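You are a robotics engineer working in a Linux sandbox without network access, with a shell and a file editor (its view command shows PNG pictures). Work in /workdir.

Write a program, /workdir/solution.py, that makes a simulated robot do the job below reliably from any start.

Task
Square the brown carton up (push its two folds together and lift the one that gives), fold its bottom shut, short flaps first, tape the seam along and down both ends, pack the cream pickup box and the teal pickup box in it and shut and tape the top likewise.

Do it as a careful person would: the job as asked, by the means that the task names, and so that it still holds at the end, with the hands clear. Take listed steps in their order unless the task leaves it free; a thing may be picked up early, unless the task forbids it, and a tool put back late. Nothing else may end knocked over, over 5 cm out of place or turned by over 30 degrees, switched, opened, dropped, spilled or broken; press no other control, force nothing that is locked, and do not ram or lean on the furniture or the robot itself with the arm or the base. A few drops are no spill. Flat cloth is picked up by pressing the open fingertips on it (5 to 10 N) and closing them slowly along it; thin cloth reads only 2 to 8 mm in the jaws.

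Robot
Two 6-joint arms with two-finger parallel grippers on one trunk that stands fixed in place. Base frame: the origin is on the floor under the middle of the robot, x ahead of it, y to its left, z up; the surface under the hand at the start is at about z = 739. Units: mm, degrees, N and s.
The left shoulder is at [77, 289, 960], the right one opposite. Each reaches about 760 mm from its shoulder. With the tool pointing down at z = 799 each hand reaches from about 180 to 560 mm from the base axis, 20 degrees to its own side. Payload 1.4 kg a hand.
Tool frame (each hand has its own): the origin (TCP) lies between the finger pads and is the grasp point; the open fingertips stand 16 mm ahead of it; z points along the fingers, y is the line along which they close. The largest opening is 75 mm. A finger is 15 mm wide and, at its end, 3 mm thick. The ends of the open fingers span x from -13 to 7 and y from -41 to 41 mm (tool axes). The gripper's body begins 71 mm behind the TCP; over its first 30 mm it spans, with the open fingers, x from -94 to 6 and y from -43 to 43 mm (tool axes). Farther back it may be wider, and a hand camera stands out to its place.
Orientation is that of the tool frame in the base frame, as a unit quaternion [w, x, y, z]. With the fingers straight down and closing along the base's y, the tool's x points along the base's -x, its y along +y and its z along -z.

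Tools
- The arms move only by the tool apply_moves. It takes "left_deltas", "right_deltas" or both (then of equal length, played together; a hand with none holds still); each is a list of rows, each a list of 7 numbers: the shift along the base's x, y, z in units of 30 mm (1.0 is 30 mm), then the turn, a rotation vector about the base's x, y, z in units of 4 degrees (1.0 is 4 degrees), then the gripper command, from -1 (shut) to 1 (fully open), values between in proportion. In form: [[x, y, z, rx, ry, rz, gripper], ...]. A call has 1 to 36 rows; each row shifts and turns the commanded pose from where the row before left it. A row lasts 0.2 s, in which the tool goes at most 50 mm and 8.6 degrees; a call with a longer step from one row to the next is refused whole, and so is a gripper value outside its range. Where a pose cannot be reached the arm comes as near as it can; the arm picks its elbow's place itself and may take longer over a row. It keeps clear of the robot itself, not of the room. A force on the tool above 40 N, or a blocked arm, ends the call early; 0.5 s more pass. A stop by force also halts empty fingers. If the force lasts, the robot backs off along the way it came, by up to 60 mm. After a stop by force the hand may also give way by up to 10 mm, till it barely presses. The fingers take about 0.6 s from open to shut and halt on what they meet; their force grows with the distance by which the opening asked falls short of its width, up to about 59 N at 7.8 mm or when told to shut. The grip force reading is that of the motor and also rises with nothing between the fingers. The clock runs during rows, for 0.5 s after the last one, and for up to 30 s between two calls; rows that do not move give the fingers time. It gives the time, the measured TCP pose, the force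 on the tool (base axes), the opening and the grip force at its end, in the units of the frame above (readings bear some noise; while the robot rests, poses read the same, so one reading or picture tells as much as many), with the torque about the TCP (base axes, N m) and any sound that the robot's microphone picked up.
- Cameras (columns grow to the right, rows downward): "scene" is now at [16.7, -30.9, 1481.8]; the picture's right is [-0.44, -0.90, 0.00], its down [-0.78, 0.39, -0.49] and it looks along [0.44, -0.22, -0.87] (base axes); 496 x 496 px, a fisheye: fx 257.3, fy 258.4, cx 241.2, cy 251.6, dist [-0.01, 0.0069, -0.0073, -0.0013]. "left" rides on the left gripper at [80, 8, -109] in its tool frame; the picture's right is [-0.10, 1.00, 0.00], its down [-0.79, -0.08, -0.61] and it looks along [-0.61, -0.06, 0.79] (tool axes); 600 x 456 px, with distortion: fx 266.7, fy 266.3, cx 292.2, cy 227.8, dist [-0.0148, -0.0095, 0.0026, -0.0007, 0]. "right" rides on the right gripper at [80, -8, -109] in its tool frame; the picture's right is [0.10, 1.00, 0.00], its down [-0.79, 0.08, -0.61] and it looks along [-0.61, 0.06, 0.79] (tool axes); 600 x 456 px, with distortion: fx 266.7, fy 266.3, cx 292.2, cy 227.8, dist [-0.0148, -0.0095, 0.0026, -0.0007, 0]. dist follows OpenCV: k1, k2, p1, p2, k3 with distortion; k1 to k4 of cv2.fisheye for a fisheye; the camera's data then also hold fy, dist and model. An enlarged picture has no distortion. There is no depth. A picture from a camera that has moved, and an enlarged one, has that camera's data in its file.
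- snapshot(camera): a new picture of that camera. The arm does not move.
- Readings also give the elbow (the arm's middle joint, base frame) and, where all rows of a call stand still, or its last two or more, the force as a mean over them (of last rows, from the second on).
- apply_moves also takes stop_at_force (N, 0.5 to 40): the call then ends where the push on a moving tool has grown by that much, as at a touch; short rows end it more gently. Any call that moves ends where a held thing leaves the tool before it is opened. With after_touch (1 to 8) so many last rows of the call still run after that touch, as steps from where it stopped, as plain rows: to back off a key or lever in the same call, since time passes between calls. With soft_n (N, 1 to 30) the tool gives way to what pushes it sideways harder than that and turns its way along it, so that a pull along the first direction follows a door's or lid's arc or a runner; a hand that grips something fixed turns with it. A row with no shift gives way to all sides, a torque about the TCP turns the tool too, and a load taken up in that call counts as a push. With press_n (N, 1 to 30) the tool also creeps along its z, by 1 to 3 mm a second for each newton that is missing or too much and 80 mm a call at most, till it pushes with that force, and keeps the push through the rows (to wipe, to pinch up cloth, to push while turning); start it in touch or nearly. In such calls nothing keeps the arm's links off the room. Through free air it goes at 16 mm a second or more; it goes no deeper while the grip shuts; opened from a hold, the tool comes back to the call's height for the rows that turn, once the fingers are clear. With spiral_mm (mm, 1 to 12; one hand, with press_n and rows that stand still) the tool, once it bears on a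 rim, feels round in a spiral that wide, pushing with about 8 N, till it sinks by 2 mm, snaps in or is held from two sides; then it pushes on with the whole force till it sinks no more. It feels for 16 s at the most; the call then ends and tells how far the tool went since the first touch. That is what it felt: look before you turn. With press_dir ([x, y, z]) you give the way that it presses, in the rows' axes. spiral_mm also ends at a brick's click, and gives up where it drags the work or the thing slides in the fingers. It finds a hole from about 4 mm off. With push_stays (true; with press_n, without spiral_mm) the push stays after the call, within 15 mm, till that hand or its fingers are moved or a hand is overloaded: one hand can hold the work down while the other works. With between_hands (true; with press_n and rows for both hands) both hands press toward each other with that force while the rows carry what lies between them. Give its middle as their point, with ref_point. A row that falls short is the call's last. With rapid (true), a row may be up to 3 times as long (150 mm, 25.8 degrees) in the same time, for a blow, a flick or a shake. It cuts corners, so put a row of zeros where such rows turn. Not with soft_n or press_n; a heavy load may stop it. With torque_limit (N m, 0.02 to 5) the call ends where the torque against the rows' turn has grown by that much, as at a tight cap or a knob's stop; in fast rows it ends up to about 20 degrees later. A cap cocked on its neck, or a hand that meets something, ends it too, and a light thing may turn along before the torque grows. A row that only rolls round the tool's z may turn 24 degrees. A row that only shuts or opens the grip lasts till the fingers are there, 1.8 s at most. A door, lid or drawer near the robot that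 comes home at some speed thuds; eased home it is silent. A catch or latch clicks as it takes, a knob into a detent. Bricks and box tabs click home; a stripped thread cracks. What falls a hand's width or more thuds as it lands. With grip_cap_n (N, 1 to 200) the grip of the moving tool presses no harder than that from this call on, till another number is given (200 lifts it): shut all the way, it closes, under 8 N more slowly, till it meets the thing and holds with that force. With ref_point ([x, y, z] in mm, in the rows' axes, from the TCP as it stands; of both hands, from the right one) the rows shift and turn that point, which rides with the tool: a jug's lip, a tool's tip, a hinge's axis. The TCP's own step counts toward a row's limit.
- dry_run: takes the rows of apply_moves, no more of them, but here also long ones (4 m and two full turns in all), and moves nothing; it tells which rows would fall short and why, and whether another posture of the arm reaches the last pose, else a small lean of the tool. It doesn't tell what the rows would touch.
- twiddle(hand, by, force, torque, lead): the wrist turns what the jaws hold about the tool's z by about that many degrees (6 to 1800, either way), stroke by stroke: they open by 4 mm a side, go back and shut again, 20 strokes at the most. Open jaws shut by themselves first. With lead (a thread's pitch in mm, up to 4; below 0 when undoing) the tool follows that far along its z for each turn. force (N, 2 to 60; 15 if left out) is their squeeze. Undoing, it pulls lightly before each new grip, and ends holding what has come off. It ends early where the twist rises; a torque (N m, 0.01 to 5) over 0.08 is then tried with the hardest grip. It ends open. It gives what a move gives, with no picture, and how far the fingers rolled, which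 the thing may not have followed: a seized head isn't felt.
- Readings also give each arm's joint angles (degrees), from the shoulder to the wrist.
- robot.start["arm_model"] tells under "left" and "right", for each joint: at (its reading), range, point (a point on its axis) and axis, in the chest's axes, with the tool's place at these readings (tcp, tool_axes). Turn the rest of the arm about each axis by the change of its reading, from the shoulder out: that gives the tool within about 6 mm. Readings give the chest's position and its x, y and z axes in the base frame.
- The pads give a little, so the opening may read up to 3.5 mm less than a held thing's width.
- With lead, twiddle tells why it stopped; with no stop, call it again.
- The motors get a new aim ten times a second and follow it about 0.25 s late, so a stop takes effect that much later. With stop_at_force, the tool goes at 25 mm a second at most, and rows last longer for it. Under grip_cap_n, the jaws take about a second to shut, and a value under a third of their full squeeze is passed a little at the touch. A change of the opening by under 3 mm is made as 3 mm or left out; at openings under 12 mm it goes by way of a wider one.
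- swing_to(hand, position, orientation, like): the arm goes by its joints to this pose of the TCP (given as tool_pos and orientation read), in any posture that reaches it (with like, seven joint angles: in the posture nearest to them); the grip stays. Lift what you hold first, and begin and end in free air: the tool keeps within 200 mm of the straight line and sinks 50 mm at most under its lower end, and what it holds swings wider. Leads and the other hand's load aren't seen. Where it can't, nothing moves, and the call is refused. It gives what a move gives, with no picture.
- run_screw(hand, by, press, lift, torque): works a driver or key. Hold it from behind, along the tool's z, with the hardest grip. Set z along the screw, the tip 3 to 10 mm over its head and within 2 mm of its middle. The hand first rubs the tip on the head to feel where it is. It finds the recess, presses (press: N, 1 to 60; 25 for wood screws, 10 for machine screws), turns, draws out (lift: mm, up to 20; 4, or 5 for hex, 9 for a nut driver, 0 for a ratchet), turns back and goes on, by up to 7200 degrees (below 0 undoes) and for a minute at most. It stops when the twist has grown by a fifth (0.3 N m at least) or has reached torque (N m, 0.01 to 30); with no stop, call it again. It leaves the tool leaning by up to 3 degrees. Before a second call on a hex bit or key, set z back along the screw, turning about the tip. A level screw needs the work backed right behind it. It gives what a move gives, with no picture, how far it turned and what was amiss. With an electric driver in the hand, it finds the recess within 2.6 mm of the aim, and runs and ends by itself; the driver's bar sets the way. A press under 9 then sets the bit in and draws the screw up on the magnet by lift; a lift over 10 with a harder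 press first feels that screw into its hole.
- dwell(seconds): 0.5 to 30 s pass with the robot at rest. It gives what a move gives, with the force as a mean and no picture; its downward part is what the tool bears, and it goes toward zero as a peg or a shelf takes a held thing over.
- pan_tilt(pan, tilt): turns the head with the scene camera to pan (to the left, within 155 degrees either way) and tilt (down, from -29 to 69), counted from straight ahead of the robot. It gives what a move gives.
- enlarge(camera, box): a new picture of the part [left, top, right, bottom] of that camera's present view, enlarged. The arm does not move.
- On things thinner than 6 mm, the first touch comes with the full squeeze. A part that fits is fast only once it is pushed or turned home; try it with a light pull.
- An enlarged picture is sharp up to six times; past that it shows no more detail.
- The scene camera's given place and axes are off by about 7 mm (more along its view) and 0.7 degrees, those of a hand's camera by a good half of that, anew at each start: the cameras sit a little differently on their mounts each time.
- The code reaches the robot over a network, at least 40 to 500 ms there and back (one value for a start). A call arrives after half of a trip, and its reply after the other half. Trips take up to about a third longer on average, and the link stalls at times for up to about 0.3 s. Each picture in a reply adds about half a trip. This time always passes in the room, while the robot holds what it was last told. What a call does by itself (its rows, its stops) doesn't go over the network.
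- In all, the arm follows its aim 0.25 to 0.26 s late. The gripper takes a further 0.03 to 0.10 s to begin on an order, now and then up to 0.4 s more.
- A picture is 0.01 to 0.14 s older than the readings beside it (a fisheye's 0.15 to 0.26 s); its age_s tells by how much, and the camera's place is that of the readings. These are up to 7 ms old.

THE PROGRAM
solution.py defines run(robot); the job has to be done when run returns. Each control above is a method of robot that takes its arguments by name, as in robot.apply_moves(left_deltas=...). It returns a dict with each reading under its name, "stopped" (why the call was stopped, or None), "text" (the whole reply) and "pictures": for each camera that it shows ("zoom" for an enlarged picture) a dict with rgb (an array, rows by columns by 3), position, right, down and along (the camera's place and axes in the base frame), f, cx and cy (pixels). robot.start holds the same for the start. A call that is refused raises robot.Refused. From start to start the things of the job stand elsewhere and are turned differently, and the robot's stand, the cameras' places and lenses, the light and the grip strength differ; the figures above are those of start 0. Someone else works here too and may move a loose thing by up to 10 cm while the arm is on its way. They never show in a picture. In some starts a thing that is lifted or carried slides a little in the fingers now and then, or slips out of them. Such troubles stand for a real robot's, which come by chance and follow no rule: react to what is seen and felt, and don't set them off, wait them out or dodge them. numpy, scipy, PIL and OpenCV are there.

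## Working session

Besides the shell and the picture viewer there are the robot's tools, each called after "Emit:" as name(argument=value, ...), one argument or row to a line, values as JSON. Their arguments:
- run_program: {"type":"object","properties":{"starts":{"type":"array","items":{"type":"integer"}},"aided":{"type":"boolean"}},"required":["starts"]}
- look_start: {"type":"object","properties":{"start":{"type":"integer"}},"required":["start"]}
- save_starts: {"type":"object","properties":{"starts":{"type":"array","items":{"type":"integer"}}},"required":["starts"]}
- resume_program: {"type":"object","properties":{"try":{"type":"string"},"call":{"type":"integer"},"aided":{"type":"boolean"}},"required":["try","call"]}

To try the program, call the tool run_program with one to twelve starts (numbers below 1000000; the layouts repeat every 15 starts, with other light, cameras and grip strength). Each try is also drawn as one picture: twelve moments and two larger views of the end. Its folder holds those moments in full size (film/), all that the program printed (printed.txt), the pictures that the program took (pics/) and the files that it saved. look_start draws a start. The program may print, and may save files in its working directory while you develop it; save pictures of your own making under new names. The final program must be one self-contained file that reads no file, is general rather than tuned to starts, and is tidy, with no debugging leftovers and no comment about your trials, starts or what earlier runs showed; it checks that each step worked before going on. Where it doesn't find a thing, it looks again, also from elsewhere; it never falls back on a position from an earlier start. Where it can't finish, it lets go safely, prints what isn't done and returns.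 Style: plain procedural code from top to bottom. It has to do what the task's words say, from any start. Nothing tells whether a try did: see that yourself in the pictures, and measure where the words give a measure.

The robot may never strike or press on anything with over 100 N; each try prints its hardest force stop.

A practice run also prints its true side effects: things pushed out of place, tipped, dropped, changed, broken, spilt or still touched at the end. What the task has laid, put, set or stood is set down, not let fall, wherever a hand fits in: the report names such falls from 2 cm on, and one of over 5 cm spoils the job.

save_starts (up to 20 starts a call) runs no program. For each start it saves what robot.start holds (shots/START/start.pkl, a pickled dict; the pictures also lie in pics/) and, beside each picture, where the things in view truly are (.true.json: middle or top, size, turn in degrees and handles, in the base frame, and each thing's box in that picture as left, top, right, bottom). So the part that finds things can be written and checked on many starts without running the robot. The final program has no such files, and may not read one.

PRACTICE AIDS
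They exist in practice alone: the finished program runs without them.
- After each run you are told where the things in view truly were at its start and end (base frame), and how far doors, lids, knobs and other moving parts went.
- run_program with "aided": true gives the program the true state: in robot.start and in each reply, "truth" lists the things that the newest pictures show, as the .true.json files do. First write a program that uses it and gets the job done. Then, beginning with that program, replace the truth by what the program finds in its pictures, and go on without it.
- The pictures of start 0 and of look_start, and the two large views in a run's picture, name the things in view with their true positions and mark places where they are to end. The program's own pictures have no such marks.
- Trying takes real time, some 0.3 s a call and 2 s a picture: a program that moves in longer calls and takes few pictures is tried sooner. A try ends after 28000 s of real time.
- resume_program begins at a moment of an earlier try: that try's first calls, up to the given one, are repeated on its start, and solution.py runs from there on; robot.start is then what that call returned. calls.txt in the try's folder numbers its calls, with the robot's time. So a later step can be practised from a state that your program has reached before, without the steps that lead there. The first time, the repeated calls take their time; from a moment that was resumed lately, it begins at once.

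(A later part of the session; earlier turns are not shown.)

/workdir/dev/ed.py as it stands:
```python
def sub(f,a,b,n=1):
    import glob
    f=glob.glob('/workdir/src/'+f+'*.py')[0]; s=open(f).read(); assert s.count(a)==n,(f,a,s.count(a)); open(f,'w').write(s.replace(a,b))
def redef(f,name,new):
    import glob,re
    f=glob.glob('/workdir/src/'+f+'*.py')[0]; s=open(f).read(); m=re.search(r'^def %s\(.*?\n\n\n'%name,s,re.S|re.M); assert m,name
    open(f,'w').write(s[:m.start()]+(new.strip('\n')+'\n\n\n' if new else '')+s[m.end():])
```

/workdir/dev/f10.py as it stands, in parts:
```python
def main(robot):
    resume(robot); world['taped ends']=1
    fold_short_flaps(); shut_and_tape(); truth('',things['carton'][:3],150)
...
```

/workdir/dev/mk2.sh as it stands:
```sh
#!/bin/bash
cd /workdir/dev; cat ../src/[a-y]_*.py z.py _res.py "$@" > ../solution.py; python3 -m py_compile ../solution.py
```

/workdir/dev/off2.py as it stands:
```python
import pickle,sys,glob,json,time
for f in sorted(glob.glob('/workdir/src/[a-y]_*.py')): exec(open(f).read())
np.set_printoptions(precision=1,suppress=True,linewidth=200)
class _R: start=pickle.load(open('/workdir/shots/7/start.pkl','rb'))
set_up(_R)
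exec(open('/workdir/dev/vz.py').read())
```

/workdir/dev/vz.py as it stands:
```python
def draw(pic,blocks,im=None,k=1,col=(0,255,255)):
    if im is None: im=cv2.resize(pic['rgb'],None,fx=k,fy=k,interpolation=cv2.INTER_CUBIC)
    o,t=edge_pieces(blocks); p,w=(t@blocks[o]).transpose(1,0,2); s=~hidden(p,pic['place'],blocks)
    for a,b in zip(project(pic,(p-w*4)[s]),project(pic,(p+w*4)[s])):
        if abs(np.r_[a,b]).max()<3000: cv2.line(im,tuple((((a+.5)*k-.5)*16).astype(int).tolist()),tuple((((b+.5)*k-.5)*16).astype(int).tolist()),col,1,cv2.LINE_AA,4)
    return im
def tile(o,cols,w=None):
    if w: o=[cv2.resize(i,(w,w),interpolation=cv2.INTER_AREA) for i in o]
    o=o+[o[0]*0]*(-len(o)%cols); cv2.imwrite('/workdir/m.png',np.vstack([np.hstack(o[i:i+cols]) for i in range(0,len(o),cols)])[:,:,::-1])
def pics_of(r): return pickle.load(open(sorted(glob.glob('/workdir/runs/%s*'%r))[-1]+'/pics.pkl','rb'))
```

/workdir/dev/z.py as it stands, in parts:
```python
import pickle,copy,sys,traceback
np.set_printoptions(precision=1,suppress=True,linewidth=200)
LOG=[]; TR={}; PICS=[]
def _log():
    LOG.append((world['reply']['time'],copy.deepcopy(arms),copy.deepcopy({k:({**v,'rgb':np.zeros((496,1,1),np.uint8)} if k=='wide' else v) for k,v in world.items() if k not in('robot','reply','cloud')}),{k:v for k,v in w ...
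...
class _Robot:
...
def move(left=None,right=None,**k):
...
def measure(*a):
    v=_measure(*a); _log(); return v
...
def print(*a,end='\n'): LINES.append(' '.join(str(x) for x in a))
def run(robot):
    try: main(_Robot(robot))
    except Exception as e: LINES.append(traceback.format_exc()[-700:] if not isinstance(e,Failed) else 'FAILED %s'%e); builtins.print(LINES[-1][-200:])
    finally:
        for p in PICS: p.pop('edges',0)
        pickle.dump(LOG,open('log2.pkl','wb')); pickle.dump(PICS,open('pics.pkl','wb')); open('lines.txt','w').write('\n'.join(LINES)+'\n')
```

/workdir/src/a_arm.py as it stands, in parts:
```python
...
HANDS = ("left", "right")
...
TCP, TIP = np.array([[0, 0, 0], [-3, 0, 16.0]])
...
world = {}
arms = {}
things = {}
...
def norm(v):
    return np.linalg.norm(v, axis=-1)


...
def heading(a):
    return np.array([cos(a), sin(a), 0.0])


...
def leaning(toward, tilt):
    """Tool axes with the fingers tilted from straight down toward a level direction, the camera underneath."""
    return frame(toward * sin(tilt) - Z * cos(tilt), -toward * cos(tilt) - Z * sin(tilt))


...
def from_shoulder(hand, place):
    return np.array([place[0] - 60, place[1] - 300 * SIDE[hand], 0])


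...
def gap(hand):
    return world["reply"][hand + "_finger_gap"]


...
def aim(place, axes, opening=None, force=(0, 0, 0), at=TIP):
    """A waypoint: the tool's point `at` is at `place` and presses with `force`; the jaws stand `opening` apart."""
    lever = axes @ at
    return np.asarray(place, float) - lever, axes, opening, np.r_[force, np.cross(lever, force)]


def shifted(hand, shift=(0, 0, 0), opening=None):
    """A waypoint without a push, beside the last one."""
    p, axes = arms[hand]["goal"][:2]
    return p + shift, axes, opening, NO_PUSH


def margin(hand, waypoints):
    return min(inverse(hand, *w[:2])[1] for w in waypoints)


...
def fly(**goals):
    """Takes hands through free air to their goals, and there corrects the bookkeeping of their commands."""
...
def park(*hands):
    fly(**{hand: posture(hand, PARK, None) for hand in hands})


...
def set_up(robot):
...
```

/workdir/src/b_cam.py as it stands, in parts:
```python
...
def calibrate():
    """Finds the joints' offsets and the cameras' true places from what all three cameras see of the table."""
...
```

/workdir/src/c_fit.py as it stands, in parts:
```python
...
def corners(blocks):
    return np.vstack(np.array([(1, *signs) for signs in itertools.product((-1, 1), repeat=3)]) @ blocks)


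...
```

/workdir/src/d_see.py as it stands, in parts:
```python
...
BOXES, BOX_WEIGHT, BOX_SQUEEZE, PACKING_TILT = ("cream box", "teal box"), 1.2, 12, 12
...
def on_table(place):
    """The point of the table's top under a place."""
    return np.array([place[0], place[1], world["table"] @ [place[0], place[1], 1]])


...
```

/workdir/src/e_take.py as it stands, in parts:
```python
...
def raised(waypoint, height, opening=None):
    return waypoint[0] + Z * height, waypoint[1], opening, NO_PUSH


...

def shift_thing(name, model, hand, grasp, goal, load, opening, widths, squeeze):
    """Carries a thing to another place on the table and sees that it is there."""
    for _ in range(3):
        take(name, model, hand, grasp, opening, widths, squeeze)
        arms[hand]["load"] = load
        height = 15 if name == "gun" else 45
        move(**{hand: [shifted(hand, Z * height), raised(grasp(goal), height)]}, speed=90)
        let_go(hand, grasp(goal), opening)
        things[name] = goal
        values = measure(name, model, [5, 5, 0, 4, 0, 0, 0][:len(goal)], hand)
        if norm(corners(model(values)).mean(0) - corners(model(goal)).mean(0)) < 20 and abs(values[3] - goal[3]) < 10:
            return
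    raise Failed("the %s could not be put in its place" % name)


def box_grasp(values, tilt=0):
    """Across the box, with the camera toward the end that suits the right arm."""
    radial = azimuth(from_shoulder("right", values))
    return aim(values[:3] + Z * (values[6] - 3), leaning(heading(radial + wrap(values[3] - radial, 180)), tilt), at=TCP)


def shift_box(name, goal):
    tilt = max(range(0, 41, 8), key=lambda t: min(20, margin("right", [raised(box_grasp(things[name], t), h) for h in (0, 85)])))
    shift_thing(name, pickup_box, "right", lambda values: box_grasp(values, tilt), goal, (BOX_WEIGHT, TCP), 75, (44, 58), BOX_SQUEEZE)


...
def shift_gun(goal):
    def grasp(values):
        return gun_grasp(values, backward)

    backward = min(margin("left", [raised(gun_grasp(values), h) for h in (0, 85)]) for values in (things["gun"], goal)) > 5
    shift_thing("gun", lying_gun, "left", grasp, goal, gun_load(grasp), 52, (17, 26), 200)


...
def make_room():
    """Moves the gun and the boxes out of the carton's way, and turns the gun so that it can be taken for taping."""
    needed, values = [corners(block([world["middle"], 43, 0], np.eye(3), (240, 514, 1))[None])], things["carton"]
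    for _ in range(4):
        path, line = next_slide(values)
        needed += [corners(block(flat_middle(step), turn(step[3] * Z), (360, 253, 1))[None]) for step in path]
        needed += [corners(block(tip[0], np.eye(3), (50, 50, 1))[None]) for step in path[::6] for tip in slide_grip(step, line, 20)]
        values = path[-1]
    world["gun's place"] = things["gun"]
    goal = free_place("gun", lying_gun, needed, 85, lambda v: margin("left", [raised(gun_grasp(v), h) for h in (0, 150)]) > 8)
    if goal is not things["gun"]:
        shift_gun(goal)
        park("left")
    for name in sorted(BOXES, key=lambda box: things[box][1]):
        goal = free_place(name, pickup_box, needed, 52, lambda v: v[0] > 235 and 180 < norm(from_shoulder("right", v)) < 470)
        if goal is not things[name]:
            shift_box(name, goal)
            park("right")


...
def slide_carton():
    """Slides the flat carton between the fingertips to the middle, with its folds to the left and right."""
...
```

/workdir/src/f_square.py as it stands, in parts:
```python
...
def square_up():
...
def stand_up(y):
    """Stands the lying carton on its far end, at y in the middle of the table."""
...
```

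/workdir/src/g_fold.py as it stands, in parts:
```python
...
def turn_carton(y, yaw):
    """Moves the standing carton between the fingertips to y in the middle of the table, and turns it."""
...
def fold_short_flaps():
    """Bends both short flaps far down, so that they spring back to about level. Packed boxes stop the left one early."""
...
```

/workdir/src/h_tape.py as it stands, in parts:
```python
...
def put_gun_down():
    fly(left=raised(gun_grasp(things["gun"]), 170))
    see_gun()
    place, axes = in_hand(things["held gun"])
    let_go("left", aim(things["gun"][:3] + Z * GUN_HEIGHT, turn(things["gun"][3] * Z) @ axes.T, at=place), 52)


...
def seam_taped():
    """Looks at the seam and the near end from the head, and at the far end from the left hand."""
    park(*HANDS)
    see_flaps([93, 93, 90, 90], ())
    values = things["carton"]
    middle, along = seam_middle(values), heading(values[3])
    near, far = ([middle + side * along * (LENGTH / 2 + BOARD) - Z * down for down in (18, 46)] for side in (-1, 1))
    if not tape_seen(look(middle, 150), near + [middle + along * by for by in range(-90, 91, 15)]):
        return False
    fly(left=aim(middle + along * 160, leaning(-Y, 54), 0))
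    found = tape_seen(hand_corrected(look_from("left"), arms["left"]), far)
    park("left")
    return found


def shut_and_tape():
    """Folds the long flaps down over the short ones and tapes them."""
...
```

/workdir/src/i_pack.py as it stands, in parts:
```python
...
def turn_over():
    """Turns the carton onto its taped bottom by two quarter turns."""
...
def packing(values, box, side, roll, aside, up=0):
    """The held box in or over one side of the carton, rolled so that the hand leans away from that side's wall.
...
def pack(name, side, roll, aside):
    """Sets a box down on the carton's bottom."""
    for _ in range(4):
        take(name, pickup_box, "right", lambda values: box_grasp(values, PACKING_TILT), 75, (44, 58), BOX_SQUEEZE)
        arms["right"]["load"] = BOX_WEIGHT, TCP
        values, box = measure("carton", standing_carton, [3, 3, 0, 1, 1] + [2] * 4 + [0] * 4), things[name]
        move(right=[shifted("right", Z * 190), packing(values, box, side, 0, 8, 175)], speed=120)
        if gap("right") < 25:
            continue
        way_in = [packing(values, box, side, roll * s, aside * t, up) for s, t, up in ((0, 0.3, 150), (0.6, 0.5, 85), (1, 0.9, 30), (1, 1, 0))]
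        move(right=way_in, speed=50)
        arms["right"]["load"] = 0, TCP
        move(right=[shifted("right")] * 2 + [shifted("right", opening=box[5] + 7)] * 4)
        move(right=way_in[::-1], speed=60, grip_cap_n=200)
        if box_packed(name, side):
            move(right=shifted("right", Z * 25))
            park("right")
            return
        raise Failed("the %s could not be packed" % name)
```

View /workdir/m.png

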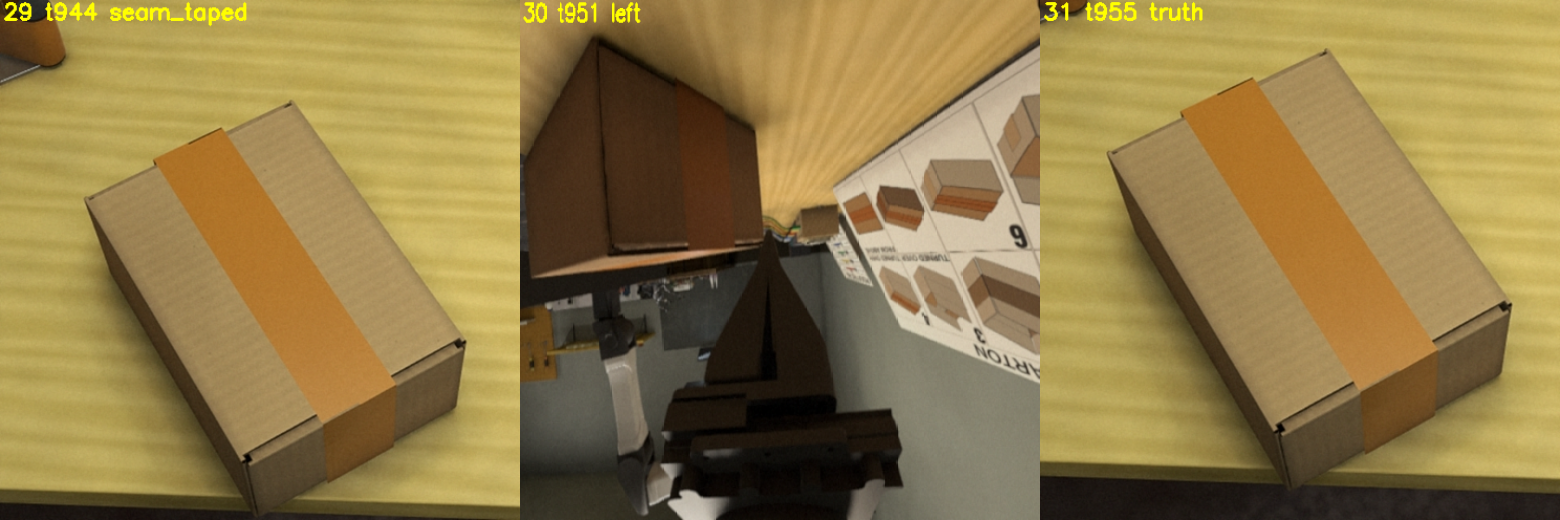

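```bash
cd /workdir/dev; cat f6.py f7.py; cat ../src/b_cam.py
```

```text
def main(robot):
    set_up(robot); V=calibrate()
    pickle.dump((V,arms,{k:world[k] for k in('wide','head error','chest')},TR,None),open('cal.pkl','wb'))
    survey(V); print(things,world['table'],world['middle']); park(*HANDS); make_room(); slide_carton(); park(*HANDS)
def main(robot):
    resume(robot); square_up(); stand_up(0); fold_short_flaps(); turn_carton(50,SEAM_YAW); fold_long_flaps()
# ---------------------------------------------------------------- cameras

def picture(reply):
    """The one picture of a reply, with its camera as given."""
    given = next(iter(reply["pictures"].values()))
    u, _, v = np.linalg.svd(np.column_stack([given["right"], given["down"], given["along"]]))
    return {"rgb": np.ascontiguousarray(given["rgb"]), "place": np.array(given["position"], float), "axes": u @ v,
            "focal": np.array([given["f"], given.get("fy", given["f"])]), "middle": np.array([given["cx"], given["cy"]]),
            "model": given.get("model"), "dist": given.get("dist"), "arms": arm_blocks()}


def project(pic, points):
    local = (points - pic["place"]) @ pic["axes"]
    x, y, z = local[..., 0], local[..., 1], local[..., 2]
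    if pic["model"] == "fisheye":
        r = np.hypot(x, y) + 1e-9
        angle = np.arctan2(r, z)
        scale = angle * np.polyval([*pic["dist"][::-1], 1], angle ** 2) / r
        x, y = x * scale, y * scale
    else:
        x, y = x / np.maximum(z, 1e-3), y / np.maximum(z, 1e-3)
        if pic["model"] == "radial":
            k1, k2, p1, p2, k3 = pic["dist"]
            r2 = np.minimum(x * x + y * y, 3)
            scale = np.polyval([k3, k2, k1, 1], r2)
            x, y = x * scale + 2 * p1 * x * y + p2 * (r2 + 2 * x * x), y * scale + p1 * (r2 + 2 * y * y) + 2 * p2 * x * y
    return np.stack([x, y], -1) * pic["focal"] + pic["middle"]


def sample(image, pixels):
    pixels = pixels.astype(np.float32)
    return cv2.remap(image, pixels[..., 0], pixels[..., 1], cv2.INTER_LINEAR)


def sheet(corner, across, down, width, height):
    """A grid of points on a plane."""
    return corner + np.arange(width)[None, :, None] * across + np.arange(height)[:, None, None] * down


def head_corrected(pic, error):
    return {**pic, "place": pic["place"] + error[:3], "axes": turn(error[3:]) @ pic["axes"]}


def hand_corrected(pic, arm):
    """A hand's picture with its camera put where it truly was."""
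    hand, q = pic["hand"], pic["joints"]
    (p0, axes0), (p1, axes1) = forward(hand, q)[:2], forward(hand, q + arm["offset"] + pic["flex"])[:2]
    return {**pic, "place": p1 + arm["stand"] + axes1 @ (axes0.T @ (pic["place"] - p0) + arm["mount"][:3]),
            "axes": axes1 @ turn(arm["mount"][3:]) @ axes0.T @ pic["axes"]}


def look(at, radius):
    """An enlarged picture from the head of what lies within a radius of a place."""
    wide = world["wide"]
    half = np.degrees(np.arctan(radius / norm(at - wide["place"]))) * np.radians(wide["focal"][0])
    middle = np.clip(project(wide, np.array(at, float)), half, wide["rgb"].shape[0] - half - 1)
    box = np.r_[middle - half, middle + half].astype(int).tolist()
    return head_corrected(picture(world["robot"].enlarge(camera="scene", box=box)), world["head error"])


def look_from(hand):
    """A picture from a hand, with its camera as read."""
    q = inverse(hand, *reading(hand))[0]
    bent = flex(torques(hand, q, NO_PUSH)[0] - strain(hand)) - [0.16 * arms[hand]["lag"][0] / STICTION[0], 0, 0, 0, 0, 0]
    return {**picture(world["robot"].snapshot(camera=hand)), "hand": hand, "joints": q, "flex": bent}


# ---------------------------------------------------------------- calibration

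def features(pic, plane):
    """Upright SIFT features of a picture laid on a plane: their places on it, their pixels and their descriptors."""
    pixels = project(pic, sheet(*plane))
    grey = cv2.cvtColor(pic["rgb"], cv2.COLOR_RGB2GRAY)
    free = np.full(grey.shape, 255, np.uint8)
    if "hand" in pic:
        cv2.fillPoly(free, [np.array([(290, 180), (390, 320), (470, 330), (470, 456), (110, 456), (110, 330), (190, 320)])], 0)
    flat, sift = sample(grey, pixels), cv2.SIFT_create(contrastThreshold=0.02)
    found = sift.detect(flat, cv2.erode(sample(free, pixels), np.ones((9, 9), np.uint8)))
    found = list({k.pt: cv2.KeyPoint(*k.pt, k.size, 0, k.response, k.octave) for k in found if k.size < 20}.values())
    if not found:
        return np.zeros((0, 3)), np.zeros((0, 2)), np.zeros((0, 128))
    found, descriptors = sift.compute(flat, found)
    places = plane[0] + np.array([k.pt for k in found]) @ np.array(plane[1:3])
    return places, project(pic, places), descriptors


def match(heads, views):
    """Features of the head's pictures, and their sightings in the hands' pictures as (view, feature, column, row)."""
    slope = unit([0.25, 0, 1])
    planes = [(np.array([800, 600, 750.0]), -Y, -X, 1300, 650), (np.array([620, 350, 740]) + slope * 380, -Y, -slope, 700, 480)]
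    eye, points, sightings = heads[0]["place"], [], []
    for plane in planes:
        places, _, known = (np.vstack(part) for part in zip(*(features(pic, plane) for pic in heads)))
        for i, view in enumerate(views):
            seen, pixels, descriptors = features(view, plane)
            unlike = np.sqrt(np.maximum(0, (descriptors ** 2).sum(1)[:, None] + (known ** 2).sum(1) - 2 * descriptors @ known.T))
            off_plane = abs(unit(seen - view["place"]) @ unit(np.cross(places - eye, view["place"] - eye)).T)
            unlike[(off_plane > 0.16) | (norm(seen[:, None] - places) > 170)] = 1e4
            for row, pixel in zip(unlike, pixels):
                j = row.argmin()
                if row[j] < 230 and row[j] < 0.75 * row[norm(places - places[j]) > 4].min():
                    sightings.append((i, len(points) + j, *pixel))
        points += list(places)
    return np.array(points), np.array(sightings)


def arm_errors(errors, hand):
    own = errors[6 + 15 * HANDS.index(hand):]
    return {"offset": own[:6], "mount": own[6:12], "stand": own[12:15]}


def adjust(eye, views, points, sightings):
    """Fits joint offsets, camera mounts and feature depths to the sightings. Also counts each view's good ones."""
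    view = sightings[:, 0].astype(int)
    used, point = np.unique(sightings[:, 1].astype(int), return_inverse=True)
    rays, guess = unit(points[used] - eye), norm(points[used] - eye)
    spread = np.array([5, 4, 6] + [0.4] * 3 + ([1, 0.7, 0.7, 2, 2, 2] + [2.3] * 3 + [0.23] * 3 + [7] * 3) * 2)

    def places(errors, depth):
        return eye + errors[:3] + rays @ turn(errors[3:6]).T * depth[:, None]

    def misses(errors, depth):
        spots, result = places(errors, depth), np.zeros((len(view), 2))
        for i, pic in enumerate(views):
            result[view == i] = project(hand_corrected(pic, arm_errors(errors, pic["hand"])), spots[point[view == i]])
        return np.clip(result - sightings[:, 2:], -300, 300)

    errors, depth = np.zeros(36), guess.copy()
    for scale in np.repeat([25, 10, 4, 2, 1.2], 4):
        miss = misses(errors, depth)
        weight = 1 / (1 + (norm(miss) / scale) ** 2) ** 2 / scale ** 2
        weight *= np.minimum(1, 25 / (np.bincount(view, weight) * scale ** 2 + 1))[view]
        by_error = np.stack([(misses(errors + step * 1e-3, depth) - miss) * 1e3 for step in np.eye(36)], -1)
        by_depth = (misses(errors, depth + 1e-3) - miss) * 1e3
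        link = np.zeros((len(depth), 36))
        np.add.at(link, point, np.einsum("n,nki,nk->ni", weight, by_error, by_depth))
        firmness = np.bincount(point, weight * (by_depth ** 2).sum(1)) + 1e-5
        pull = np.bincount(point, weight * (by_depth * miss).sum(1)) + 1e-5 * (depth - guess)
        normal = np.einsum("n,nki,nkj->ij", weight, by_error, by_error) + np.diag(spread ** -2.0) - link.T @ (link / firmness[:, None])
        slope = np.einsum("n,nki,nk->i", weight, by_error, miss) + errors / spread ** 2 - link.T @ (pull / firmness)
        step = -np.linalg.solve(normal, slope)
        errors, depth = errors + step, depth + np.clip(-(pull + link @ step) / firmness, -60, 60)
    return errors, np.bincount(view, norm(misses(errors, depth)) < 2, len(views))


SURVEY = [(-6, 19, 95, 65, -16, -5), (-29, 24, 90, 68, -10, -11), (-21, 26, 104, 50, -28, 22), (-15, 22, 79, 80, 17, 70),
          (-20, 20, 106, 50, 9, 93), (-35, 1, 119, 27, 33, 62), (-13, 7, 129, 26, -6, -19), (-14, 32, 101, 58, -13, -46),
          (-7, 16, 112, 41, -48, -69), (0, 5, 129, 15, -46, -67)]


def calibrate():
    """Finds the joints' offsets and the cameras' true places from what all three cameras see of the table."""
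    world["robot"].pan_tilt(pan=0, tilt=62)
    park(*HANDS)
    world.update({"wide": picture(world["robot"].snapshot(camera="scene")), "head error": np.zeros(6)})
    heads = [look(np.array([540, y, 780]), 340) for y in (200, -220)]
    views = []
    for q in SURVEY:
        fly(**{hand: posture(hand, q) for hand in HANDS})
        wait(0.5)
        views += [look_from(hand) for hand in HANDS]
    park(*HANDS)
    errors, counts = adjust(heads[0]["place"], views, *match(heads, views))
    for i, hand in enumerate(HANDS):
        if (counts[i::2] >= 8).sum() < 4:
            raise Failed("the %s hand's camera could not be matched to the head's" % hand)
        arms[hand].update(arm_errors(errors, hand))
        arms[hand]["goal"] = (*where(hand), 0, NO_PUSH)
    world["head error"] = errors[:6]
    world["wide"] = head_corrected(world["wide"], errors[:6])
    return [head_corrected(pic, errors[:6]) for pic in heads] + [hand_corrected(pic, arms[pic["hand"]]) for pic in views]
```

```bash
cd /workdir/dev; cat ../src/c_fit.py
```

```text
# ---------------------------------------------------------------- fitting models to the edges in pictures
# A model maps a vector of values to blocks. A block is its middle and its three half sides.

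def block(middle, axes, size):
    return np.vstack([middle, axes.T * np.array(size)[:, None] / 2])


def edge_pieces(blocks):
    """Cuts the blocks' edges into pieces. Returns the block of each, and its middle and direction in that block's terms."""
    owners, terms = [], []
    for i, sides in enumerate(norm(blocks[:, 1:])):
        for k in np.nonzero(sides > 4)[0]:
            count = 1 + int(sides[k] / 12)
            for along, u, v in itertools.product((np.arange(count) * 2 + 1) / count - 1, (-1, 1), (-1, 1)):
                owners.append(i)
                terms.append([[1, *np.roll([along, u, v], k)], [0, *np.eye(3)[k] / sides[k]]])
    return np.array(owners), np.array(terms)


def hidden(points, eye, blocks):
    scaled = blocks[:, 1:] / (norm(blocks[:, 1:]) * (norm(blocks[:, 1:]) - 0.15))[..., None]
    start = np.einsum("pbi,bki->pbk", points[:, None] - blocks[:, 0], scaled)
    way = np.einsum("pi,bki->pbk", eye - points, scaled) + 1e-9
    enter, leave = ((-np.sign(way) - start) / way).max(2), ((np.sign(way) - start) / way).min(2)
    return ((leave > enter) & (leave > 0)).any(1)


def edge_maps(pic, slack):
    """For 16 directions, how surely a straight edge passes within `slack` pixels of each pixel."""
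    maps = pic.setdefault("edges", {})
    if 0 not in maps:
        mix = np.array([[0.33, 0.33, 0.33], [1.5, -1.5, 0], [0, 1.2, -1.2]], np.float32)
        colour = cv2.GaussianBlur(np.log(pic["rgb"].astype(np.float32) + 15) @ mix.T, (0, 0), 0.8)
        dx, dy = (cv2.Sobel(colour, -1, i, 1 - i, scale=1 / 8) for i in (1, 0))
        y, x = np.mgrid[-8:9, -8:9]
        maps[0] = np.zeros((16, *colour.shape[:2]), np.uint8)
        for k, a in enumerate(np.arange(16) * 11.25):
            c, s = float(cos(a)), float(sin(a))
            line = np.maximum(0, 1 - abs(y * c - x * s)) * (np.hypot(x, y) < 8.5)
            strength = norm(cv2.filter2D(dy * c - dx * s, -1, line / line.sum()))
            clutter = cv2.blur(norm(dx * c + dy * s), (5, 5))
            maps[0][k, 2:-2, 2:-2] = 255 * (strength / (cv2.dilate(strength, np.ones((3, 3))) + 0.004 + 0.5 * clutter))[2:-2, 2:-2] ** 3
    if slack not in maps:
        maps[slack] = np.array([cv2.blur(cv2.dilate(m, np.ones((slack | 1,) * 2)), (slack | 1,) * 2) for m in maps[0]])
    return maps[slack]


def ratings(model, values, changes, pics, slack):
    """The evidence for the model after each of many small changes of its values; edges may lie `slack` mm off."""
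    blocks, free = model(values), np.nonzero(changes.any(0))[0]
    owners, terms = edge_pieces(blocks)
    points, ways = (terms @ blocks[owners]).transpose(1, 0, 2)
    nudged = np.array([points + ways] + [(terms[:, :1] @ model(values + np.eye(len(values))[k])[owners])[:, 0] for k in free])
    total, count = np.zeros(len(changes)), 0
    for pic in pics:
        at, size = project(pic, points), np.array(pic["rgb"].shape[1::-1])
        shown = ~hidden(points, pic["place"], np.array([*blocks, *pic["arms"]])) & ((at > 0) & (at < size)).all(1)
        if not shown.any():
            continue
        shifts = project(pic, nudged[:, shown]) - at[shown]
        direction = np.round(np.arctan2(shifts[0, :, 1], shifts[0, :, 0]) * 16 / np.pi).astype(int) % 16
        pixels = np.clip(at[shown] + 0.5 + np.tensordot(changes[:, free], shifts[1:], 1), 0, size - 1).astype(int)
        maps = edge_maps(pic, int(slack * pic["focal"][0] / norm(blocks[0, 0] - pic["place"])) // 2 * 2)
        total += maps[direction, pixels[..., 1], pixels[..., 0]].sum(1) / 255
        count += shown.sum()
    return total, max(count, 1)


def refine(model, values, spread, pics, slacks=(10, 5, 2, 0)):
    """The values near the given ones that fit best, and the share of the model's edges that the pictures bear out."""
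    values, spread, dice = np.array(values, float), np.array(spread, float), np.random.default_rng(0)
    drift, width = np.zeros(len(values)), np.eye(len(values))
    for slack in np.repeat(slacks, 4):
        trials = dice.multivariate_normal(np.zeros(len(values)), width, 1000) * np.resize([1, 1, 0.5, 2.5], (1000, 1))
        evidence, count = ratings(model, values + drift * spread, trials * spread, pics, slack)
        best = trials[np.argsort(0.15 * norm((drift + trials)[:, spread > 0]) ** 2 - evidence)[:30]]
        drift, width = drift + best.mean(0), 0.3 * width + 0.7 * best.T @ best / len(best)
    return values + drift * spread, evidence.max() / count


def search(model, values, reach, yaws, pics, step=6):
    """The best place within reach and the best of the yaws, for a model whose values begin with x, y, z and yaw."""
    changes = np.zeros((len(np.arange(-reach, reach, step)) ** 2, len(values)))
    changes[:, :2] = list(itertools.product(np.arange(-reach, reach, step), repeat=2))
    found = []
    for yaw in yaws:
        turned = np.r_[values[:3], yaw, values[4:]]
        evidence, count = ratings(model, turned, changes, pics, 1.6 * step)
        found.append((evidence.max() / count, turned + changes[evidence.argmax()]))
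    return max(found, key=lambda pair: pair[0])[1]


def corners(blocks):
    return np.vstack(np.array([(1, *signs) for signs in itertools.product((-1, 1), repeat=3)]) @ blocks)


def outline(pic, points, border):
    """The part of a picture that points span, with a border in mm."""
    mask = cv2.fillConvexPoly(np.ones(pic["rgb"].shape[:2], np.uint8), cv2.convexHull(project(pic, points).astype(np.int32)), 0)
    return cv2.distanceTransform(mask, cv2.DIST_L2, 5) <= border * pic["focal"][0] / ((points[0] - pic["place"]) @ pic["axes"][:, 2])


def without(pic, *known):
    """The picture without the edges of known things."""
    return {**pic, "edges": {0: edge_maps(pic, 0) * ~np.any([outline(pic, corners(blocks), 3) for blocks in known], 0)}}


def from_above(at, radius, hand=None):
    """A picture from the head or a hand of what lies within a radius of a place, turned as if it looked straight down."""
    pic = hand_corrected(look_from(hand), arms[hand]) if hand else look(at, 1.1 * radius)
    corner, step = np.asarray(at, float) + [radius, radius, 0], radius / 280
    pixels = np.clip(project(pic, sheet(corner, -Y * step, -X * step, 560, 560)), 0, np.array(pic["rgb"].shape[1::-1]) - 1)
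    ahead, left, up = (corner - pic["place"]) / step
    return {"rgb": sample(pic["rgb"], pixels), "place": pic["place"], "axes": np.column_stack([-Y, -X, -Z]),
            "focal": np.array([-up, -up]), "middle": np.array([left, ahead]), "model": None, "arms": pic["arms"]}
```

```bash
cd /workdir/dev; cat > ../src/j_run.py <<'E'
# ---------------------------------------------------------------- the job

def find_things():
    """Calibrates and surveys, and does both once more if something is missed."""
    try:
        survey(calibrate())
    except Failed:
        survey(calibrate())


def erect():
    make_room()
    slide_carton()
    square_up()
    stand_up(0)


def close_end():
    fold_short_flaps()
    shut_and_tape()


def pack_boxes():
    turn_over()
    turn_carton(0, 90)
    pack("cream box", -1, 18, 29)
    pack("teal box", 1, 14, 24)


def put_gun_back():
    if not lies_at(lying_gun, measure("gun", lying_gun, [5, 5, 0, 4]), world["gun's place"]):
        shift_gun(world["gun's place"])
    park(*HANDS)


def give_up():
    """Sets down what the hands hold and takes them clear."""
    for hand in HANDS:
        move(**{hand: [shifted(hand), shifted(hand, Z * 60)]}, speed=50)
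    if arms["left"]["load"][0] and gap("left") > 12:
        put_gun_down()
    park(*HANDS)


def run(robot):
    set_up(robot)
    steps = [("finding the things", find_things), ("squaring the carton", erect), ("shutting and taping its bottom", close_end),
             ("packing the boxes", pack_boxes), ("shutting and taping its top", close_end), ("putting the tape gun back", put_gun_back)]
    for i, (_, step) in enumerate(steps):
        try:
            step()
        except (Failed, robot.Refused) as trouble:
            print("Stopped, because %s. Not done: %s." % (trouble, "; ".join(what for what, _ in steps[i:])))
            give_up()
            return
    print("The carton is packed, and its bottom and top are shut and taped.")
E
python3 - <<'E'
from ed import *
sub('e_','''        values = measure(name, model, [5, 5, 0, 4, 0, 0, 0][:len(goal)], hand)
        if norm(corners(model(values)).mean(0) - corners(model(goal)).mean(0)) < 20 and abs(values[3] - goal[3]) < 10:
''','''        if lies_at(model, measure(name, model, [5, 5, 0, 4, 0, 0, 0][:len(goal)], hand), goal):
''')
sub('e_','def shift_thing(','''def lies_at(model, values, goal):
    return norm(corners(model(values)).mean(0) - corners(model(goal)).mean(0)) < 20 and abs(values[3] - goal[3]) < 10


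def shift_thing(''')
sub('e_','''lambda v: v[0] > 235 and 180 < norm(from_shoulder("right", v)) < 470)''','''box_in_reach)''')
sub('e_','def shift_box(','''def box_in_reach(values):
    return values[0] > 235 and margin("right", [raised(box_grasp(values, PACKING_TILT), h) for h in (0, 120)]) > 6


def shift_box(''')
sub('i_','''move(right=[shifted("right", Z * 190), packing(values, box, side, 0, 8, 175)], speed=120)''','''move(right=shifted("right", Z * 110), speed=120)
        fly(right=aim(on_table([values[0], -230]) + Z * 220, leaning(heading(45), PACKING_TILT), at=TCP))
        move(right=packing(values, box, side, 0, 8, 175), speed=120)''')
sub('h_','for down in (18, 46)','for down in (18, 36, 46)')
s=open('z.py').read()
s=s.replace("import pickle,copy,sys,traceback","import pickle,copy,sys,traceback\n_run=run",1)
s+='''_survey=survey
def survey(V):
    pickle.dump((V,arms,{k:world[k] for k in('wide','head error','chest')},TR,None),open('cal.pkl','wb')); _survey(V); print({k:v.round() for k,v in things.items()},world['table']*[1000,1000,1],world['middle'].round())
def _trace(n):
    f=globals()[n]
    def g(*a,**k):
        print('> t%.0f %s %s'%(world['reply']['time'],n,a[0] if a and isinstance(a[0],str) else '')); r=f(*a,**k)
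        if n=='see_gun': print('gun',things['held gun'])
        _log(); return r
    globals()[n]=g
for _n in 'make_room shift_thing slide_carton part_layers overbend raise_near_end fold_short_flaps trap_short_flap bend_long_flaps hold_shut take_gun see_gun put_gun_down seam_taped turn_over carry_by_end_walls pack put_gun_back give_up'.split(): _trace(_n)
'''
s=s.replace("try: main(_Robot(robot))\n","try: main(_Robot(robot)); builtins.print([l for l in LINES if l.startswith(('Stopped','The carton'))])\n")
open('z.py','w').write(s)
E
echo "def main(robot): _run(robot); truth('',things['carton'][:3],150)" > fall.py; echo "" > _res.py; ./mk2.sh fall.py; python3 - <<'E'
exec(open('/workdir/dev/off2.py').read())
for r in range(150,560,30): print(r,[round(margin("right", [raised(box_grasp(np.array([60+r,-300,735,a,96,52,35.]), PACKING_TILT), h) for h in (0, 120)])) for a in (0,45,89,-45,-89)])
E
```

```text
150 [11, 11, 13, 11, 13]
180 [18, 18, 19, 18, 19]
210 [24, 25, 26, 25, 26]
240 [31, 32, 31, 32, 31]
270 [39, 39, 31, 39, 31]
300 [45, 41, 31, 41, 31]
330 [43, 40, 31, 40, 31]
360 [41, 38, 29, 38, 29]
390 [39, 35, 26, 35, 26]
420 [35, 31, 22, 31, 22]
450 [30, 26, 17, 26, 17]
480 [24, 20, 10, 20, 10]
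510 [11, 6, -4, 6, -4]
540 [-26, -28, -32, -28, -32]
```

Emit:
run_program(
  starts=[0,1,2,3],
  aided=true,
)

```text
start 0: the program ran to its end; ended at 405 s after 198 calls; force stops 0; side effects: none; picture: runs/070_start0/film.png
truly, at the start (base frame, mm): cream pickup box middle [268.0, -190.0, 757.0], turned 6.0 degrees; brown carton inside top [262.0, 121.0, 812.0], turned -74.0 degrees; teal pickup box middle [415.0, -280.0, 757.0], turned 2.0 degrees; brown carton left wall middle [292.0, 161.0, 747.0], turned to 2.0 degrees (shut 90.0, open 0.0); brown carton left top flap middle [367.0, 182.0, 747.0], turned to 0.0 degrees (shut 90.0, open 0.0); brown carton front top flap middle [379.0, 154.0, 740.0], turned to 0.0 degrees (shut 90.0, open 0.0); brown carton left bottom flap middle [218.0, 140.0, 747.0], turned to 0.0 degrees (shut 90.0, open 0.0); brown carton front bottom flap middle [222.0, 110.0, 740.0], turned to 0.0 degrees (shut 90.0, open 0.0); brown carton back wall middle [338.0, -3.0, 749.0], turned to 178.0 degrees (shut 90.0, open 0.0); brown carton back top flap middle [417.0, 19.0, 749.0], turned to 0.0 degrees (shut 90.0, open 0.0); brown carton right wall middle [346.0, -32.0, 743.0], turned to 2.0 degrees (shut 90.0, open 0.0); brown carton right bottom flap middle [272.0, -53.0, 743.0], turned to -0.0 degrees (shut 90.0, open 0.0); brown carton back bottom flap middle [260.0, -25.0, 749.0], turned to 0.0 degrees (shut 90.0, open 0.0); brown carton right top flap middle [421.0, -11.0, 743.0], turned to -0.0 degrees (shut 90.0, open 0.0); carton leaflet middle [603.0, 64.0, 871.0], turned -92.0 degrees; green jack plug middle [474.0, -506.0, 781.0], turned -91.0 degrees
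truly, at the end (base frame, mm): brown carton middle [176.0, 244.0, 855.0], turned -90.0 degrees; cream pickup box middle [267.0, -263.0, 757.0], turned 6.0 degrees; brown carton inside top [248.0, 244.0, 895.0], turned -90.0 degrees; teal pickup box middle [415.0, -280.0, 757.0], turned 2.0 degrees; brown carton back bottom flap middle [303.0, 249.0, 932.0], turned to 27.8 degrees (shut 90.0, open 0.0); brown carton left bottom flap middle [248.0, 313.0, 893.0], turned to 96.1 degrees (shut 90.0, open 0.0); brown carton back wall middle [319.0, 249.0, 855.0], turned to 88.5 degrees (shut 90.0, open 0.0); brown carton left wall middle [247.0, 348.0, 855.0], turned to 91.5 degrees (shut 90.0, open 0.0); brown carton front bottom flap middle [175.0, 244.0, 937.0], turned to -0.7 degrees (shut 90.0, open 0.0); brown carton right bottom flap middle [247.0, 180.0, 893.0], turned to 96.7 degrees (shut 90.0, open 0.0); red tape gun middle [416.0, 424.0, 768.0], turned -34.0 degrees; brown carton left top flap middle [247.0, 348.0, 778.0], turned to -0.1 degrees (shut 90.0, open 0.0); brown carton back top flap middle [318.0, 249.0, 774.0], turned to 1.4 degrees (shut 90.0, open 0.0); green jack plug middle [474.0, -506.0, 781.0], turned -91.0 degrees; brown carton right wall middle [249.0, 144.0, 855.0], turned to 91.5 degrees (shut 90.0, open 0.0); yellow jack plug middle [473.0, -566.0, 781.0], turned -91.0 degrees
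truly, parts that move: brown carton left wall turns from 90 (shut) to 0 (open) degrees: 2 at the start, 2 to 135 on the way, 91.5 at the end; brown carton left top flap turns from 90 (shut) to 0 (open) degrees: 0 at the start, -0.1 to 0 on the way, -0.1 at the end; brown carton front top flap turns from 90 (shut) to 0 (open) degrees: 0 at the start, -2.4 to 5.6 on the way, 0.6 at the end; brown carton left bottom flap turns from 90 (shut) to 0 (open) degrees: 0 at the start, 0 to 170 on the way, 96.1 at the end; brown carton front bottom flap turns from 90 (shut) to 0 (open) degrees: 0 at the start, -0.9 to 0.5 on the way, -0.7 at the end; brown carton back wall turns from 90 (shut) to 0 (open) degrees: 178 at the start, 45 to 178 on the way, 88.5 at the end; brown carton back top flap turns from 90 (shut) to 0 (open) degrees: 0 at the start, -5.6 to 1.4 on the way, 1.4 at the end; brown carton right wall turns from 90 (shut) to 0 (open) degrees: 2 at the start, 2 to 135 on the way, 91.5 at the end
['Stopped, because the carton could not be turned. Not done: shutting and taping its bottom; packing the boxes; shutting and taping its top; putting the tape gun back.']

start 1: the program ran to its end; ended at 302 s after 148 calls; force stops 2, the hardest at 44 N; side effects: none; picture: runs/070_start1/film.png
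truly, at the start (base frame, mm): cream pickup box middle [241.0, -256.0, 761.0], turned 110.0 degrees; brown carton inside top [454.0, 36.0, 818.0], turned 178.0 degrees; teal pickup box middle [480.0, -298.0, 761.0], turned 63.0 degrees; red tape gun middle [420.0, 349.0, 773.0], turned -39.0 degrees; green jack plug middle [442.0, -525.0, 786.0], turned -95.0 degrees; yellow jack plug middle [437.0, -585.0, 786.0], turned -95.0 degrees; brown carton back bottom flap middle [316.0, 83.0, 755.0], turned to 0.0 degrees (shut 90.0, open 0.0); brown carton right bottom flap middle [285.0, 81.0, 749.0], turned to -0.0 degrees (shut 90.0, open 0.0); brown carton front bottom flap middle [455.0, 77.0, 746.0], turned to 0.0 degrees (shut 90.0, open 0.0); brown carton left bottom flap middle [485.0, 72.0, 753.0], turned to 0.0 degrees (shut 90.0, open 0.0)
truly, at the end (base frame, mm): brown carton middle [306.0, 286.0, 889.0], turned -103.0 degrees; cream pickup box middle [241.0, -256.0, 761.0], turned 110.0 degrees; brown carton inside top [345.0, 277.0, 817.0], turned -103.0 degrees; teal pickup box middle [480.0, -298.0, 761.0], turned 63.0 degrees; brown carton front bottom flap middle [385.0, 268.0, 889.0], turned to -1.0 degrees (shut 90.0, open 0.0); brown carton front top flap middle [227.0, 305.0, 888.0], turned to 1.5 degrees (shut 90.0, open 0.0); brown carton left bottom flap middle [398.0, 347.0, 819.0], turned to 20.4 degrees (shut 90.0, open 0.0); brown carton left wall middle [328.0, 377.0, 817.0], turned to 82.3 degrees (shut 90.0, open 0.0); brown carton left top flap middle [252.0, 394.0, 817.0], turned to 1.3 degrees (shut 90.0, open 0.0); red tape gun middle [383.0, 434.0, 773.0], turned -29.0 degrees; brown carton right bottom flap middle [356.0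, 160.0, 818.0], turned to -1.2 degrees (shut 90.0, open 0.0); brown carton right wall middle [281.0, 178.0, 818.0], turned to 82.3 degrees (shut 90.0, open 0.0); brown carton back bottom flap middle [381.0, 250.0, 747.0], turned to 0.5 degrees (shut 90.0, open 0.0); brown carton back wall middle [302.0, 268.0, 746.0], turned to 97.7 degrees (shut 90.0, open 0.0); green jack plug middle [442.0, -525.0, 786.0], turned -95.0 degrees; brown carton right top flap middle [206.0, 197.0, 818.0], turned to 1.5 degrees (shut 90.0, open 0.0)
truly, parts that move: brown carton back bottom flap turns from 90 (shut) to 0 (open) degrees: 0 at the start, -1.2 to 1.4 on the way, 0.5 at the end; brown carton right bottom flap turns from 90 (shut) to 0 (open) degrees: -0 at the start, -1.3 to 0.8 on the way, -1.2 at the end; brown carton front bottom flap turns from 90 (shut) to 0 (open) degrees: 0 at the start, -1.5 to 1.1 on the way, -1 at the end; brown carton left bottom flap turns from 90 (shut) to 0 (open) degrees: 0 at the start, 0 to 20.4 on the way, 20.4 at the end; brown carton back top flap turns from 90 (shut) to 0 (open) degrees: 0 at the start, -1.5 to 1.5 on the way, 1 at the end; brown carton front top flap turns from 90 (shut) to 0 (open) degrees: 0 at the start, 0 to 1.5 on the way, 1.5 at the end; brown carton left top flap turns from 90 (shut) to 0 (open) degrees: 0 at the start, 0 to 1.6 on the way, 1.3 at the end; brown carton right top flap turns from 90 (shut) to 0 (open) degrees: -0 at the start, -0.2 to 1.5 on the way, 1.5 at the end
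['Stopped, because the carton was lost from sight. Not done: shutting and taping its bottom; packing the boxes; shutting and taping its top; putting the tape gun back.']

start 2: the program ran to its end; ended at 366 s after 211 calls; force stops 0; side effects: none; picture: runs/070_start2/film.png
truly, at the start (base frame, mm): brown carton middle [443.0, 168.0, 743.0], turned -96.0 degrees; cream pickup box middle [421.0, -252.0, 760.0], turned -9.0 degrees; brown carton inside top [404.0, 172.0, 815.0], turned -96.0 degrees; teal pickup box middle [476.0, -116.0, 760.0], turned 0.0 degrees; red jack plug middle [631.0, -499.0, 784.0], turned -85.0 degrees; yellow jack plug middle [626.0, -439.0, 784.0], turned -85.0 degrees; red tape gun middle [449.0, 524.0, 771.0], turned 9.0 degrees; green jack plug middle [621.0, -380.0, 784.0], turned -85.0 degrees; brown carton left bottom flap middle [369.0, 206.0, 750.0], turned to 0.0 degrees (shut 90.0, open 0.0); brown carton front bottom flap middle [362.0, 176.0, 743.0], turned to 0.0 degrees (shut 90.0, open 0.0); brown carton left wall middle [446.0, 198.0, 750.0], turned to 2.0 degrees (shut 90.0, open 0.0)
truly, at the end (base frame, mm): brown carton middle [400.0, -41.0, 858.0], turned -32.0 degrees; cream pickup box middle [419.0, -293.0, 760.0], turned -9.0 degrees; brown carton inside top [438.0, 19.0, 898.0], turned -32.0 degrees; teal pickup box middle [554.0, -258.0, 760.0], turned 0.0 degrees; red tape gun middle [445.0, 461.0, 771.0], turned -33.0 degrees; brown carton left bottom flap middle [373.0, 56.0, 936.0], turned to 0.0 degrees (shut 90.0, open 0.0); green jack plug middle [621.0, -380.0, 784.0], turned -85.0 degrees; brown carton front bottom flap middle [400.0, -41.0, 940.0], turned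 to 1.2 degrees (shut 90.0, open 0.0); yellow jack plug middle [626.0, -439.0, 784.0], turned -85.0 degrees; brown carton left wall middle [373.0, 56.0, 858.0], turned to 67.3 degrees (shut 90.0, open 0.0); brown carton back bottom flap middle [516.0, 42.0, 939.0], turned to 1.4 degrees (shut 90.0, open 0.0); brown carton right bottom flap middle [544.0, -55.0, 936.0], turned to -0.0 degrees (shut 90.0, open 0.0); red jack plug middle [631.0, -499.0, 784.0], turned -85.0 degrees; brown carton back wall middle [516.0, 42.0, 858.0], turned to 112.7 degrees (shut 90.0, open 0.0); brown carton right wall middle [544.0, -54.0, 858.0], turned to 67.3 degrees (shut 90.0, open 0.0); brown carton left top flap middle [373.0, 56.0, 781.0], turned to 0.0 degrees (shut 90.0, open 0.0)
truly, parts that move: brown carton left bottom flap turns from 90 (shut) to 0 (open) degrees: 0 at the start, 0 to 0 on the way, 0 at the end; brown carton front bottom flap turns from 90 (shut) to 0 (open) degrees: 0 at the start, 0 to 1.2 on the way, 1.2 at the end; brown carton left wall turns from 90 (shut) to 0 (open) degrees: 2 at the start, 2 to 135 on the way, 67.3 at the end; brown carton left top flap turns from 90 (shut) to 0 (open) degrees: 0 at the start, 0 to 0 on the way, 0 at the end; brown carton front top flap turns from 90 (shut) to 0 (open) degrees: 0 at the start, 0 to 1.5 on the way, 1.2 at the end; brown carton back bottom flap turns from 90 (shut) to 0 (open) degrees: 0 at the start, -0.8 to 2 on the way, 1.4 at the end; brown carton back wall turns from 90 (shut) to 0 (open) degrees: 178 at the start, 45 to 178 on the way, 112.7 at the end; brown carton right bottom flap turns from 90 (shut) to 0 (open) degrees: -0 at the start, -0 to -0 on the way, -0 at the end
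['Stopped, because the carton was lost from sight. Not done: shutting and taping its bottom; packing the boxes; shutting and taping its top; putting the tape gun back.']

start 3: the program ran to its end; ended at 366 s after 165 calls; force stops 0; side effects: none; picture: runs/070_start3/film.png
truly, at the start (base frame, mm): cream pickup box middle [492.0, -196.0, 754.0], turned 138.0 degrees; brown carton inside top [461.0, 150.0, 811.0], turned -139.0 degrees; teal pickup box middle [496.0, -328.0, 754.0], turned -53.0 degrees; brown carton back bottom flap middle [328.0, 90.0, 748.0], turned to 0.0 degrees (shut 90.0, open 0.0); brown carton back wall middle [381.0, 29.0, 748.0], turned to 178.0 degrees (shut 90.0, open 0.0); brown carton front bottom flap middle [433.0, 182.0, 739.0], turned to 0.0 degrees (shut 90.0, open 0.0); brown carton left bottom flap middle [459.0, 199.0, 745.0], turned to 0.0 degrees (shut 90.0, open 0.0); brown carton back top flap middle [435.0, -33.0, 748.0], turned to 0.0 degrees (shut 90.0, open 0.0); brown carton right top flap middle [409.0, -49.0, 741.0], turned to -0.0 degrees (shut 90.0, open 0.0); brown carton left wall middle [510.0, 140.0, 745.0], turned to 2.0 degrees (shut 90.0, open 0.0); yellow jack plug middle [564.0, -523.0, 779.0], turned -84.0 degrees; green jack plug middle [558.0, -463.0, 779.0], turned -84.0 degrees; red jack plug middle [570.0, -582.0, 779.0], turned -84.0 degrees; brown carton front top flap middle [540.0, 59.0, 739.0], turned to 0.0 degrees (shut 90.0, open 0.0); brown carton left top flap middle [560.0, 82.0, 745.0], turned to 0.0 degrees (shut 90.0, open 0.0); red tape gun middle [347.0, 443.0, 766.0], turned -17.0 degrees
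truly, at the end (base frame, mm): brown carton middle [365.0, -12.0, 854.0], turned -57.0 degrees; cream pickup box middle [563.0, -267.0, 754.0], turned 137.0 degrees; brown carton inside top [425.0, 26.0, 893.0], turned -57.0 degrees; teal pickup box middle [496.0, -328.0, 754.0], turned -53.0 degrees; red tape gun middle [362.0, 434.0, 766.0], turned -23.0 degrees; brown carton left bottom flap middle [382.0, 85.0, 931.0], turned to 0.1 degrees (shut 90.0, open 0.0); brown carton right bottom flap middle [490.0, -88.0, 931.0], turned to 0.0 degrees (shut 90.0, open 0.0); green jack plug middle [558.0, -463.0, 779.0], turned -84.0 degrees; brown carton left wall middle [382.0, 85.0, 854.0], turned to 65.3 degrees (shut 90.0, open 0.0); brown carton right wall middle [490.0, -88.0, 854.0], turned to 65.3 degrees (shut 90.0, open 0.0); yellow jack plug middle [564.0, -523.0, 779.0], turned -84.0 degrees; brown carton front bottom flap middle [365.0, -12.0, 935.0], turned to 0.6 degrees (shut 90.0, open 0.0); brown carton left top flap middle [382.0, 85.0, 776.0], turned to -0.3 degrees (shut 90.0, open 0.0); brown carton right top flap middle [490.0, -87.0, 776.0], turned to 0.3 degrees (shut 90.0, open 0.0); red jack plug middle [570.0, -582.0, 779.0], turned -84.0 degrees; brown carton back bottom flap middle [506.0, 9.0, 935.0], turned to 1.2 degrees (shut 90.0, open 0.0)
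truly, parts that move: brown carton back bottom flap turns from 90 (shut) to 0 (open) degrees: 0 at the start, -1.7 to 1.2 on the way, 1.2 at the end; brown carton back wall turns from 90 (shut) to 0 (open) degrees: 178 at the start, 45 to 178 on the way, 114.7 at the end; brown carton front bottom flap turns from 90 (shut) to 0 (open) degrees: 0 at the start, 0 to 0.6 on the way, 0.6 at the end; brown carton left bottom flap turns from 90 (shut) to 0 (open) degrees: 0 at the start, 0 to 0.1 on the way, 0.1 at the end; brown carton back top flap turns from 90 (shut) to 0 (open) degrees: 0 at the start, 0 to 0.1 on the way, 0.1 at the end; brown carton right top flap turns from 90 (shut) to 0 (open) degrees: -0 at the start, -0 to 0.3 on the way, 0.3 at the end; brown carton left wall turns from 90 (shut) to 0 (open) degrees: 2 at the start, 2 to 135 on the way, 65.3 at the end; brown carton front top flap turns from 90 (shut) to 0 (open) degrees: 0 at the start, 0 to 1.3 on the way, 1.1 at the end
['Stopped, because the carton was lost from sight. Not done: shutting and taping its bottom; packing the boxes; shutting and taping its top; putting the tape gun back.']
```

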